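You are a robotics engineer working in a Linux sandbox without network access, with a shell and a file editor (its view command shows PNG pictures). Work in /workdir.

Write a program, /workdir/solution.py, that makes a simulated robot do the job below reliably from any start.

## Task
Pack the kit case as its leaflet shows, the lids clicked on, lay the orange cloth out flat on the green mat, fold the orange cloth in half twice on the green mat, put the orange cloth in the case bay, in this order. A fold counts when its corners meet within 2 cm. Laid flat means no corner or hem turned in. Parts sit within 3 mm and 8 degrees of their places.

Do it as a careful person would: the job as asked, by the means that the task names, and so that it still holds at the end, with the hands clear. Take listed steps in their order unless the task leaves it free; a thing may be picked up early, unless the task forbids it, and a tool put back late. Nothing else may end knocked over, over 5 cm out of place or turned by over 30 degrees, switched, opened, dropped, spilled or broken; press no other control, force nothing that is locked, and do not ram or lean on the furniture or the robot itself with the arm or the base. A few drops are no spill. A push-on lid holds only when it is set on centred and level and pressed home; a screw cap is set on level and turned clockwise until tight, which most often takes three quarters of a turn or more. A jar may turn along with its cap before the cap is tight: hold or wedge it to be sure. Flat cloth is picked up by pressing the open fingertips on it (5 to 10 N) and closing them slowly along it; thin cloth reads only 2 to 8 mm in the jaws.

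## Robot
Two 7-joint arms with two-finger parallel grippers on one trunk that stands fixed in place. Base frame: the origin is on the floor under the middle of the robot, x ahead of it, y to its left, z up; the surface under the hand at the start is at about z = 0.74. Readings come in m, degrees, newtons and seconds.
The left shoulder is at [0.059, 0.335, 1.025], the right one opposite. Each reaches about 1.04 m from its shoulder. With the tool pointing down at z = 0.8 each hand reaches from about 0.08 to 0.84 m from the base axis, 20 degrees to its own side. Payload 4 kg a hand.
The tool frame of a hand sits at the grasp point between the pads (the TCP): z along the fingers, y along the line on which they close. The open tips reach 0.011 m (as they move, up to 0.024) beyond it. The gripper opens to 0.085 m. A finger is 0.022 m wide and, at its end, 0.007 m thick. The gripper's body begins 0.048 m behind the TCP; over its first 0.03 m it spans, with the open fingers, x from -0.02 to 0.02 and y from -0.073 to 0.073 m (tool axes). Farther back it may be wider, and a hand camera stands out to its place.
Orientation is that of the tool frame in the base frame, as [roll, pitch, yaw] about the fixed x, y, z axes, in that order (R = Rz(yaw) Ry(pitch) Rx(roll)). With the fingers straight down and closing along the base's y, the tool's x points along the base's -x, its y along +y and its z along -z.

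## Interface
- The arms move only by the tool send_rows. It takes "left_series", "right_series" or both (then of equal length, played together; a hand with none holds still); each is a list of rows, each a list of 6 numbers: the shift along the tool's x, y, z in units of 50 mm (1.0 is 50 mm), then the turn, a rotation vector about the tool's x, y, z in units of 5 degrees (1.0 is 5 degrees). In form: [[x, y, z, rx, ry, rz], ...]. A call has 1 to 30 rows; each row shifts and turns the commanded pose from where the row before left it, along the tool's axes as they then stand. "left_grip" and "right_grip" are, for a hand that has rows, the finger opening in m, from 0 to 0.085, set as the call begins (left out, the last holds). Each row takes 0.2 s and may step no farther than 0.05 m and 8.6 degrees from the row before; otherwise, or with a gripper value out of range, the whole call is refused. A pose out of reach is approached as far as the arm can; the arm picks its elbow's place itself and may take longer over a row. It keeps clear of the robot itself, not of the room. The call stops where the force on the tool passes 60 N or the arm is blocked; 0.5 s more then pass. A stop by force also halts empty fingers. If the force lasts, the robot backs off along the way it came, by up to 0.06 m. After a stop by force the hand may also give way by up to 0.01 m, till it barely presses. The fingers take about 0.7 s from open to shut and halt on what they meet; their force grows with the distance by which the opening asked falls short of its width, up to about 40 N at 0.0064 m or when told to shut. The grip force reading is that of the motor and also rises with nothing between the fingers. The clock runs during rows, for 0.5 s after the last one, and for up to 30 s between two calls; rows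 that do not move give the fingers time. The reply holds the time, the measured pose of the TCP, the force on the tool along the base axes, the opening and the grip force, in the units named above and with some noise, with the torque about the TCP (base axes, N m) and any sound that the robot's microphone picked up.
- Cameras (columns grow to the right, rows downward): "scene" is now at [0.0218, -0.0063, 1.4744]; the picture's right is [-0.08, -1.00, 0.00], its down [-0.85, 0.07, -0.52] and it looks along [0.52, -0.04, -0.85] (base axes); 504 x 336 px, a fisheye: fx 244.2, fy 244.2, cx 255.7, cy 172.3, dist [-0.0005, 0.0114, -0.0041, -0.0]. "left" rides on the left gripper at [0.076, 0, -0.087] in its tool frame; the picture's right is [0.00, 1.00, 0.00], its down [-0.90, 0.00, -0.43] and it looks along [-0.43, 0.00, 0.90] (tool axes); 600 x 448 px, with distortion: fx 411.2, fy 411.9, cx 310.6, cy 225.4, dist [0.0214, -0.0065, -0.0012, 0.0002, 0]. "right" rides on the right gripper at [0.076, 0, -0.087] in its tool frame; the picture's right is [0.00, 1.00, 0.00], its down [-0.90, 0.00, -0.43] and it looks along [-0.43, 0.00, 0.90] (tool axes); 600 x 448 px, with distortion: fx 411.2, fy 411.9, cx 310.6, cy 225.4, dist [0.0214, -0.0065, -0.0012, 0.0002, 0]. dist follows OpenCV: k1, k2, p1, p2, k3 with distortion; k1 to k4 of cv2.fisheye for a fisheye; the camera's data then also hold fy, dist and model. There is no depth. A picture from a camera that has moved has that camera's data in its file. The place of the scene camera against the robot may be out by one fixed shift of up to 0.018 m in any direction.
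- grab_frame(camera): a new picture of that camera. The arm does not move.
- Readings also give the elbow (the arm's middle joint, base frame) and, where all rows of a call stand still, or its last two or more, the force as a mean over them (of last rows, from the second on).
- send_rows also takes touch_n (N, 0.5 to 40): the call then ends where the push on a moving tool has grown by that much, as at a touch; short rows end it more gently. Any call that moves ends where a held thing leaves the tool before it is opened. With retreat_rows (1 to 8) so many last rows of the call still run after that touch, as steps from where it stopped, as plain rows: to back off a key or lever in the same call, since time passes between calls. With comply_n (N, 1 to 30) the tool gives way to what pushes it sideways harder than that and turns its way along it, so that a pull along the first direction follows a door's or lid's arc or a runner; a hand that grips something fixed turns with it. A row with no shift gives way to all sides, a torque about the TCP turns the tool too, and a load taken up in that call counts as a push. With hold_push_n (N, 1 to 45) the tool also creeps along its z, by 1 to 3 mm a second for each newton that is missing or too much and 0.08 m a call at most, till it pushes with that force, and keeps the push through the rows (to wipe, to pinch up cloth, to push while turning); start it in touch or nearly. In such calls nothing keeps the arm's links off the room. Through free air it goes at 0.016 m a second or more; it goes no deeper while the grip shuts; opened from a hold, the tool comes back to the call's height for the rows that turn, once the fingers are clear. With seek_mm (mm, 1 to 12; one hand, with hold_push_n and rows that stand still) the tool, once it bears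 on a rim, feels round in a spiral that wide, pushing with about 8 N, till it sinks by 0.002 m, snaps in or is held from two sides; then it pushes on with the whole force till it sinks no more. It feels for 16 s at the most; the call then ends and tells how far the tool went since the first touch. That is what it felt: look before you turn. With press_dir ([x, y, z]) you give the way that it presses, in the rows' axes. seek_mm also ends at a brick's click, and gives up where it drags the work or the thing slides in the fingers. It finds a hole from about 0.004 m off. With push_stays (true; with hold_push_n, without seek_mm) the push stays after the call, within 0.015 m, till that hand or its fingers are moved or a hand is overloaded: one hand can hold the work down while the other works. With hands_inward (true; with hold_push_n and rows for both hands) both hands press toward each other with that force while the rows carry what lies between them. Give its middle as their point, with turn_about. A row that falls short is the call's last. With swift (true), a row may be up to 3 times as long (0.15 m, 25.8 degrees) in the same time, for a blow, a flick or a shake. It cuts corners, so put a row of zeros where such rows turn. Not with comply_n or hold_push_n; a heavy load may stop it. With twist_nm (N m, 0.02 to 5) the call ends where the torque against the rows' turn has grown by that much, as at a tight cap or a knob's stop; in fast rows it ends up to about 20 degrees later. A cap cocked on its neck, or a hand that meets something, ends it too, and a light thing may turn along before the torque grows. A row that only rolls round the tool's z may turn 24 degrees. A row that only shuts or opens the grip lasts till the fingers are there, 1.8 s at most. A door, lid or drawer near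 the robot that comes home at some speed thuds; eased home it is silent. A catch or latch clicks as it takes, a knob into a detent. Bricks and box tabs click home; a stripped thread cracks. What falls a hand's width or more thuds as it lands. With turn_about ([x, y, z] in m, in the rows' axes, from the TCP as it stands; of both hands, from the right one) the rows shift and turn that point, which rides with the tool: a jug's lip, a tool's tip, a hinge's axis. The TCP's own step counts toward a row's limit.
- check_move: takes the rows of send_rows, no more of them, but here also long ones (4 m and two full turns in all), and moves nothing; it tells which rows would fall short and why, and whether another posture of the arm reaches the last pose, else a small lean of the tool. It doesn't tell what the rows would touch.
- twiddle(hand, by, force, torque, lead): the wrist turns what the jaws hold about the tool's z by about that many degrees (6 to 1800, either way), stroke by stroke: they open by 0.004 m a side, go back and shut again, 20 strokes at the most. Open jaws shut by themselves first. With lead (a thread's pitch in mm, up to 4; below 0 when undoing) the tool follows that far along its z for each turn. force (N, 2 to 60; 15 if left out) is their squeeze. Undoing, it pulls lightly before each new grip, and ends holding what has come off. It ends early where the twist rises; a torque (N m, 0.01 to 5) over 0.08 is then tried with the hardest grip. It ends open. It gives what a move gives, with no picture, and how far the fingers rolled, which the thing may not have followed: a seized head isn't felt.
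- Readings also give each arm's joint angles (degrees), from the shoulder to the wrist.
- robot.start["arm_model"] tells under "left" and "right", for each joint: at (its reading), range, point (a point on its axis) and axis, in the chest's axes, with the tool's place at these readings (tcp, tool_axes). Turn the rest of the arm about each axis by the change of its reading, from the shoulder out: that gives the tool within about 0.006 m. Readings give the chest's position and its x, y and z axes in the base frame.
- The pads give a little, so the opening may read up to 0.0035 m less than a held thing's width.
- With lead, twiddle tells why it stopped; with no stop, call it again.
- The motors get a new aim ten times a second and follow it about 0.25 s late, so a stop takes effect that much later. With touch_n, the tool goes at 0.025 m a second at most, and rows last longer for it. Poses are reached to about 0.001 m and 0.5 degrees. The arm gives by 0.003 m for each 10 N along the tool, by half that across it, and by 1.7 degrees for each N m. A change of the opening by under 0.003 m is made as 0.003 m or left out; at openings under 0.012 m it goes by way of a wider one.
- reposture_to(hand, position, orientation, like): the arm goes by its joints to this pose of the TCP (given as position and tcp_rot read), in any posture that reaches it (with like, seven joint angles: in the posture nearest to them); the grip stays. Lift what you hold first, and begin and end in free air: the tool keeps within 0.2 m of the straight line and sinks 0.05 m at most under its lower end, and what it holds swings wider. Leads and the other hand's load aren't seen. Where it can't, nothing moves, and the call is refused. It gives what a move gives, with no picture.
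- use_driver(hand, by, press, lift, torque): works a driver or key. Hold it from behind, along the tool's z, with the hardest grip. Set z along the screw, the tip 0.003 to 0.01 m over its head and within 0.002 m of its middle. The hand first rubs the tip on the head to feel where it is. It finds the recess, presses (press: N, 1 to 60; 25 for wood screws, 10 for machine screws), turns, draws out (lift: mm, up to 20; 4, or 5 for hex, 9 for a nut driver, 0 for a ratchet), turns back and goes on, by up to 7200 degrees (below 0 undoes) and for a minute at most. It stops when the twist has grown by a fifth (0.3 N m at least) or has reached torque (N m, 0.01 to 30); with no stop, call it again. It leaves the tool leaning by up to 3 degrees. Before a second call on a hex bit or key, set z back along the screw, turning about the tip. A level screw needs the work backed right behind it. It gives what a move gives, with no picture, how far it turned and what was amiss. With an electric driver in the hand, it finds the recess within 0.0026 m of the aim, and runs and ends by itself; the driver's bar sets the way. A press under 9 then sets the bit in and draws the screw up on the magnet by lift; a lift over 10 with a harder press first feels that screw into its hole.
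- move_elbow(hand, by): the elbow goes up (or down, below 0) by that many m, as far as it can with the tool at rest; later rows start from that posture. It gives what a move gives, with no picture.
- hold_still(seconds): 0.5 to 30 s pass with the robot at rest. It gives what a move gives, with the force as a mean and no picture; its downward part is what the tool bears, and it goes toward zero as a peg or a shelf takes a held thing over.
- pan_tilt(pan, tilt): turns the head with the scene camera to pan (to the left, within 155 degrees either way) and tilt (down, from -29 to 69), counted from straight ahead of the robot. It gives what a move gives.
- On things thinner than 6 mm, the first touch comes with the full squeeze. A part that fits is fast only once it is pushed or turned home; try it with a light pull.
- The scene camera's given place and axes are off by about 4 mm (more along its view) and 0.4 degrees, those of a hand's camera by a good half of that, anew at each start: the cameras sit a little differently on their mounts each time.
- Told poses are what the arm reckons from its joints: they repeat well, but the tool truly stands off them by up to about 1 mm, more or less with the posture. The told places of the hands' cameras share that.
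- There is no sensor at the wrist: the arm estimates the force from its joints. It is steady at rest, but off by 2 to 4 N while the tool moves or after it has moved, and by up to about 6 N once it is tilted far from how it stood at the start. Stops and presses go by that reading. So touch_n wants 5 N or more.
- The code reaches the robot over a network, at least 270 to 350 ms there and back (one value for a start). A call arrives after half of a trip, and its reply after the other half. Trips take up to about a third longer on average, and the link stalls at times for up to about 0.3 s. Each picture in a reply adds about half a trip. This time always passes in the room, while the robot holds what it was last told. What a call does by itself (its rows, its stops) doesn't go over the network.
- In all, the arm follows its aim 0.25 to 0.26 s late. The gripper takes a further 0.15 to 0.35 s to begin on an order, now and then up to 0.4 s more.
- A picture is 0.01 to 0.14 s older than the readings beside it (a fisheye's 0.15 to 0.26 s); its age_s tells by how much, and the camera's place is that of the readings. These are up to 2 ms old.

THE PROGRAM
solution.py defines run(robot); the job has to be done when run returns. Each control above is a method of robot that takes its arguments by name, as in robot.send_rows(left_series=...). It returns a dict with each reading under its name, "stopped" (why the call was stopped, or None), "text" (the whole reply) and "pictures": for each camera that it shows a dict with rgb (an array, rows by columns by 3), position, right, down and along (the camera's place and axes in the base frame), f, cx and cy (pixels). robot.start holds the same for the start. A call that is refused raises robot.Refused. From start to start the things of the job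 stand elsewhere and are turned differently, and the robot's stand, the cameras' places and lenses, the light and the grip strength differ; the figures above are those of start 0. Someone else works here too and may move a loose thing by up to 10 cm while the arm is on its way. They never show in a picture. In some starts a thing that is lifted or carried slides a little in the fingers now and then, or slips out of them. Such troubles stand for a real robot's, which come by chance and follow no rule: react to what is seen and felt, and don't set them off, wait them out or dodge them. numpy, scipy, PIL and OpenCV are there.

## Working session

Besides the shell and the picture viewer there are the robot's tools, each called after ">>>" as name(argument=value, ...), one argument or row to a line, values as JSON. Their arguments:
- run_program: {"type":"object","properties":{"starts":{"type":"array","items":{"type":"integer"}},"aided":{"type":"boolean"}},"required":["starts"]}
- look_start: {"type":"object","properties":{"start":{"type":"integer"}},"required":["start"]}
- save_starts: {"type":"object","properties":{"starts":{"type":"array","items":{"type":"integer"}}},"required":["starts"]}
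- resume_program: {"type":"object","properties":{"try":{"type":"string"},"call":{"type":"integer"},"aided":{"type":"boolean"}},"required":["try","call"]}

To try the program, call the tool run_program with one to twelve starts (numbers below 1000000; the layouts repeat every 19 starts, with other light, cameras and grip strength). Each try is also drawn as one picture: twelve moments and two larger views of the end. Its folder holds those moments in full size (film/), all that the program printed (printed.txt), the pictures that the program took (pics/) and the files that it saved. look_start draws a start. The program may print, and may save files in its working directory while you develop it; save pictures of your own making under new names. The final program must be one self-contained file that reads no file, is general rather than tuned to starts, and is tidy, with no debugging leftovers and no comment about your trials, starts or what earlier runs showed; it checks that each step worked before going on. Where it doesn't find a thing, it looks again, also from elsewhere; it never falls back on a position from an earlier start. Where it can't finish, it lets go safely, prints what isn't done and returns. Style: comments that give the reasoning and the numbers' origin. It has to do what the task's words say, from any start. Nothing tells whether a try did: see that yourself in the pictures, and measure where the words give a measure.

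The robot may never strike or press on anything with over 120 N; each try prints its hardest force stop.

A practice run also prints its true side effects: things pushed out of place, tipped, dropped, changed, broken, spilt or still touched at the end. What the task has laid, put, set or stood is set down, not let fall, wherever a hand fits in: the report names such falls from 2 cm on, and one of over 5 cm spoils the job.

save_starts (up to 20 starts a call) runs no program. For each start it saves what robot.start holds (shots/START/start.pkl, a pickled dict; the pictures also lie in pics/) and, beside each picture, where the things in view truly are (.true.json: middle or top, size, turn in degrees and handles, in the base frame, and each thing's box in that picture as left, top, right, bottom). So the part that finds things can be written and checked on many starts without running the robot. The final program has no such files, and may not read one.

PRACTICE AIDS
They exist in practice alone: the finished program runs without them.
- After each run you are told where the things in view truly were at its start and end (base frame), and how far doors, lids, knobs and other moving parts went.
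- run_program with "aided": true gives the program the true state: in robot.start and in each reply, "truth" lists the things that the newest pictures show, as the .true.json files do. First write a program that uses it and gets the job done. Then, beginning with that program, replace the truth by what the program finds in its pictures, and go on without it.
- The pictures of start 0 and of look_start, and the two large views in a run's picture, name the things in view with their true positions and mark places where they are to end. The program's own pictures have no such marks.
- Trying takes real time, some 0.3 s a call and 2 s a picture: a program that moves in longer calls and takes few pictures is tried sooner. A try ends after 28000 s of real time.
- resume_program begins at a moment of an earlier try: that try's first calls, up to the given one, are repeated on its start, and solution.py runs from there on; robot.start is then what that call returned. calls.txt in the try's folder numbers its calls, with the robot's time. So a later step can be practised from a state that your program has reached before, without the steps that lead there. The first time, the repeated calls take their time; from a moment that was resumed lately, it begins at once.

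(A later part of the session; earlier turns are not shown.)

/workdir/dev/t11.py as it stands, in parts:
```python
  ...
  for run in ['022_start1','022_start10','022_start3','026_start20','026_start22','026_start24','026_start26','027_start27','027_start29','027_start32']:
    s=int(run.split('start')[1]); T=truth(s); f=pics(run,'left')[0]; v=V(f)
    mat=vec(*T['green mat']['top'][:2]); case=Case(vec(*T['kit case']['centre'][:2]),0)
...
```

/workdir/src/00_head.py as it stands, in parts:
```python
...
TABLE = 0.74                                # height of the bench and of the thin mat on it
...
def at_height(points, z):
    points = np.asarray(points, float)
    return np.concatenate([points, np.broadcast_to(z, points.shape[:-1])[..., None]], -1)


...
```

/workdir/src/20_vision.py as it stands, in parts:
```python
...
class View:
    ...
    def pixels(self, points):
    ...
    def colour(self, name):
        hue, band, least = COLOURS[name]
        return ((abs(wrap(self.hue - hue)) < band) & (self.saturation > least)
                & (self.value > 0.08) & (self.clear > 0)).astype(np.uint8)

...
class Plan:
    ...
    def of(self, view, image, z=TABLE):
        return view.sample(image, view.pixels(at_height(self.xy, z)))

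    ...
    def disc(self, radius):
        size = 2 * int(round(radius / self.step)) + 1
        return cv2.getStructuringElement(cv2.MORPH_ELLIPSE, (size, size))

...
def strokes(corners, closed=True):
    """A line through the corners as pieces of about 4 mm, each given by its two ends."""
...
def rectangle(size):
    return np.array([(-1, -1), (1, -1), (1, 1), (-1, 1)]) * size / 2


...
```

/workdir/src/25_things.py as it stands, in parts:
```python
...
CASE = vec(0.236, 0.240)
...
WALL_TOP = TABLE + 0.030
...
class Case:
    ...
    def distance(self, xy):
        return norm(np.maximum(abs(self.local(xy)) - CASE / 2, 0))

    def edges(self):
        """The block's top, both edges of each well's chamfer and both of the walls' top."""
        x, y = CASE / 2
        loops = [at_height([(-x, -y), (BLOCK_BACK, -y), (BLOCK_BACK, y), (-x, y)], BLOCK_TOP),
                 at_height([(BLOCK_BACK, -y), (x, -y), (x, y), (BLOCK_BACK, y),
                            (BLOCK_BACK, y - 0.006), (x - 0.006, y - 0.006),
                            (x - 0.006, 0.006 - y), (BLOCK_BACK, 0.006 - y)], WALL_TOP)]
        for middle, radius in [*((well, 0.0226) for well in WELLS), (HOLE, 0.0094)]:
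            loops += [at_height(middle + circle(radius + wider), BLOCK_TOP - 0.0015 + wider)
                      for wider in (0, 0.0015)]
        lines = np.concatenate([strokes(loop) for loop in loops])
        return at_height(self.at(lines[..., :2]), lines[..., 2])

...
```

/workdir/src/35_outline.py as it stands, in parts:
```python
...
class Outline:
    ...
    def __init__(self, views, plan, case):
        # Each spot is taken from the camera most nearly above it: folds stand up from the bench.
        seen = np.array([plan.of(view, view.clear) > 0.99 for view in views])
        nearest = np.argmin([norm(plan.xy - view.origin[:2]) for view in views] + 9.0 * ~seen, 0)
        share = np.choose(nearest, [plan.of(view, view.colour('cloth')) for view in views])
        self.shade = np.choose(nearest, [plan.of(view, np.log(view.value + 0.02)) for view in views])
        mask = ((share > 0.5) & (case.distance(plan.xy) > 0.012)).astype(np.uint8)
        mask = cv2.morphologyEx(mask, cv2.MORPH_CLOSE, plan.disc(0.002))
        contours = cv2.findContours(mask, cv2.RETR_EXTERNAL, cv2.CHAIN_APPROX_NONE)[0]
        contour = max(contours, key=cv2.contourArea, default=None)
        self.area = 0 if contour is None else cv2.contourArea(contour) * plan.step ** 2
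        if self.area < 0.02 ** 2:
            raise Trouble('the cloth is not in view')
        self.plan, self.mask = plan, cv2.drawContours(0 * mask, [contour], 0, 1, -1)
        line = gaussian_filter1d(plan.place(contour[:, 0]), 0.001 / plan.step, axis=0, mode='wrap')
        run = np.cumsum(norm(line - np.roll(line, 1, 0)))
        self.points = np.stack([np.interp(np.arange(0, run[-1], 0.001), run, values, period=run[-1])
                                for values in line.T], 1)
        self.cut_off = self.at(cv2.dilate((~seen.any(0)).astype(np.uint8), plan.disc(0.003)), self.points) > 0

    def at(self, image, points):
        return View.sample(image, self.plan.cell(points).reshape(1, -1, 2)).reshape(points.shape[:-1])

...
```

View /workdir/v/a.png

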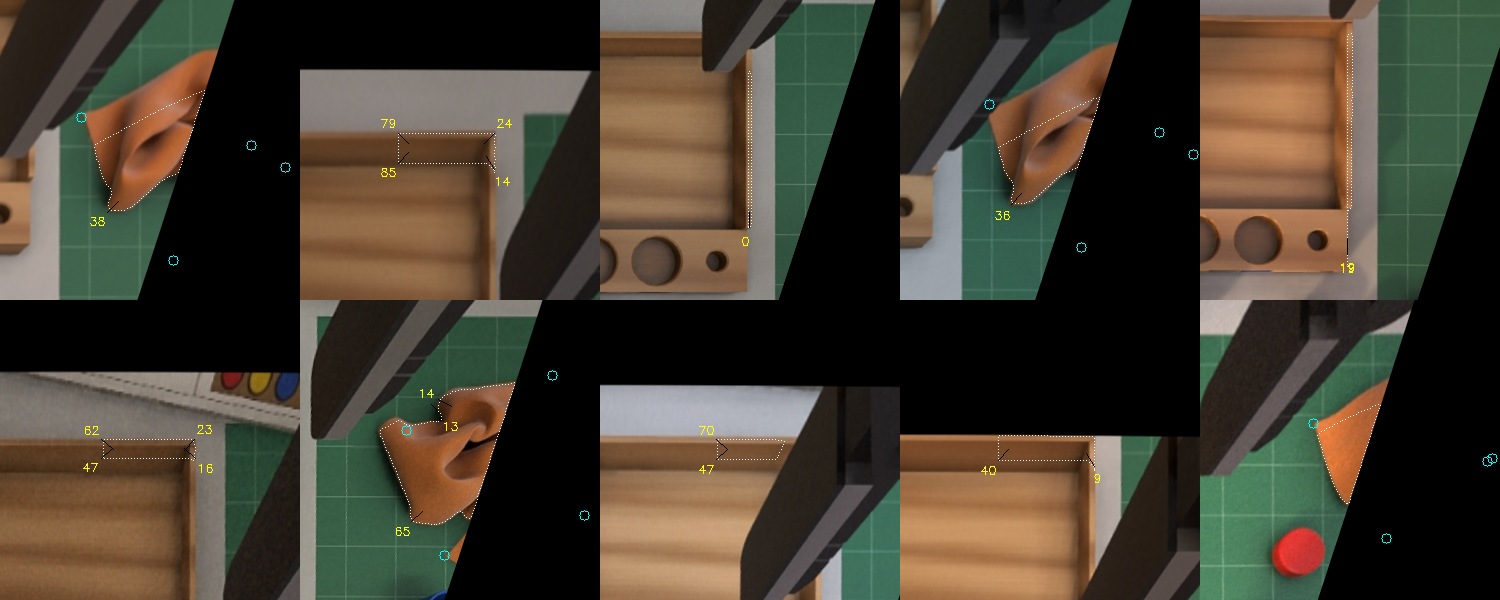

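```bash
cd /workdir; python3 - <<'E'
import re
s=open('src/35_outline.py').read()
s=s.replace("""        share = np.choose(nearest, [plan.of(view, view.colour('cloth')) for view in views])
""","""        share = np.choose(nearest, [plan.of(view, view.colour('cloth') * ~case.covers(view)) for view in views])
""").replace("mask = ((share > 0.5) & (case.distance(plan.xy) > 0.012)).astype(np.uint8)\n        mask = cv2.morphologyEx(mask, cv2.MORPH_CLOSE, plan.disc(0.002))","mask = cv2.morphologyEx((share > 0.5).astype(np.uint8), cv2.MORPH_CLOSE, plan.disc(0.002))")
open('src/35_outline.py','w').write(s)
s=open('src/25_things.py').read()
s=s.replace('''    def edges(self):
        """The block's top''','''    def covers(self, view):
        """The case's part of a picture, with a margin; its wood is much like the cloth in colour."""
        box = np.concatenate([at_height(strokes(self.at(rectangle(CASE + 0.012)))[:, 0], z)
                              for z in (TABLE, WALL_TOP)])
        hull = cv2.convexHull(view.pixels(box).round().astype(np.int32))
        return cv2.fillConvexPoly(0 * view.clear, hull, 1) > 0

    def edges(self):
        """The block's top''')
open('src/25_things.py','w').write(s)
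E
sed -i "s/f=pics(run,'left')\[0\]/f=pics(run,'left')[1]/" dev/t11.py; python3 dev/t11.py
```

```text
022_start1 0.26 0.0
           126 0.12 0.9 0.061  d70
            92 0.57 3.6 0.054  d65
    TRUE1   92 0.14 1.8 0.034  d4
    TRUE2  140 0.98 0.3 0.149  d3
           109 0.21 1.0 0.026  d57
            96 0.44 0.8 0.053  d91
           110 0.33 1.5 0.041  d70
    TRUE3   90 0.18 0.9 0.033  d4
           115 0.38 2.5 0.100  d65
    TRUE0   83 0.17 1.3 0.013  d2
022_start10 0.25 0.0
            78 0.53 2.2 0.039  d48
            93 0.30 3.3 0.043  d62
    TRUE1   88 0.26 1.1 0.057  d2
            90 0.18 1.9 0.031  d64
           161 0.57 1.8 0.127  d77
    TRUE3   96 0.26 3.3 0.022  d7
            68 0.81 5.7 0.105  d23
    TRUE0  131 1.21 1.4 0.090  d4
022_start3 0.24 0.0
           121 0.32 0.5 0.160  d73
           101 0.51 3.9 0.092  d46
    TRUE1  116 0.65 0.6 0.072  d1
            98 0.56 1.2 0.071  d97
    TRUE3  106 0.31 0.4 0.077  d1
           103 0.76 2.8 0.056  d49
    TRUE0   83 0.19 1.4 0.016  d4
           133 0.34 1.1 0.105  d30
026_start20 0.25 0.0
           128 0.14 1.9 0.064  d73
            83 0.40 4.7 0.084  d58
    TRUE1   92 0.18 1.1 0.043  d1
    TRUE2  146 1.07 0.2 0.143  d7
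            99 0.38 2.1 0.029  d61
            89 0.23 1.5 0.062  d93
           112 0.39 2.0 0.041  d73
    TRUE3   91 0.16 0.3 0.037  d4
           115 0.34 2.9 0.110  d78
           110 0.32 2.7 0.066  d70
    TRUE0   81 0.15 1.7 0.013  d6
026_start22 0.24 0.0
           127 0.68 0.5 0.204  d71
           108 0.46 3.0 0.163  d48
    TRUE1  113 0.73 0.6 0.053  d2
            97 0.52 2.1 0.090  d97
    TRUE3  104 0.29 0.2 0.102  d2
           110 0.83 2.0 0.051  d51
    TRUE0   84 0.19 1.4 0.018  d3
026_start24 0.27 0.0
    TRUE0   42 0.31 3.6 0.064  d4
           125 0.69 0.8 0.127  d54
           136 0.84 0.8 0.071  d59
    TRUE1   89 0.18 0.9 0.012  d3
           109 0.36 3.2 0.023  d68
           137 0.68 0.5 0.107  d63
            93 0.16 1.8 0.027  d28
           121 0.17 1.2 0.026  d84
026_start26 0.27 0.0
           119 0.45 0.4 0.147  d72
           120 0.73 1.8 0.049  d61
    TRUE1   94 0.18 0.8 0.019  d3
            92 0.90 1.3 0.122  d43
    TRUE2   89 0.20 1.9 0.086  d1
            85 0.31 3.9 0.045  d30
    TRUE0   82 0.13 0.8 0.025  d4
027_start27 0.25 0.0
            96 1.07 0.3 0.102  d55
            94 0.66 4.6 0.064  d16
           109 0.23 1.3 0.016  d74
            78 0.36 3.3 0.069  d109
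    TRUE3   91 1.26 0.5 0.245  d7
            98 0.18 1.2 0.023  d55
           118 0.22 2.1 0.071  d55
    TRUE0   87 0.15 1.2 0.014  d2
027_start29 0.24 0.0
            84 0.47 1.8 0.069  d47
           102 0.68 2.5 0.047  d63
    TRUE1   93 0.19 0.8 0.052  d1
            94 0.14 0.7 0.028  d61
           142 0.45 0.5 0.143  d75
    TRUE3   94 0.13 2.7 0.034  d6
            64 0.77 5.4 0.069  d22
    TRUE0  160 0.95 0.9 0.144  d4
027_start32 0.22 0.0
           136 0.65 0.1 0.090  d60
           101 1.10 7.8 0.183  d64
           109 0.49 3.0 0.084  d54
           117 0.94 1.0 0.296  d18
            89 0.44 4.4 0.056  d83
    TRUE3  110 0.30 0.3 0.106  d2
            75 0.40 5.1 0.076  d59
    TRUE0   69 0.59 3.4 0.152  d2
```

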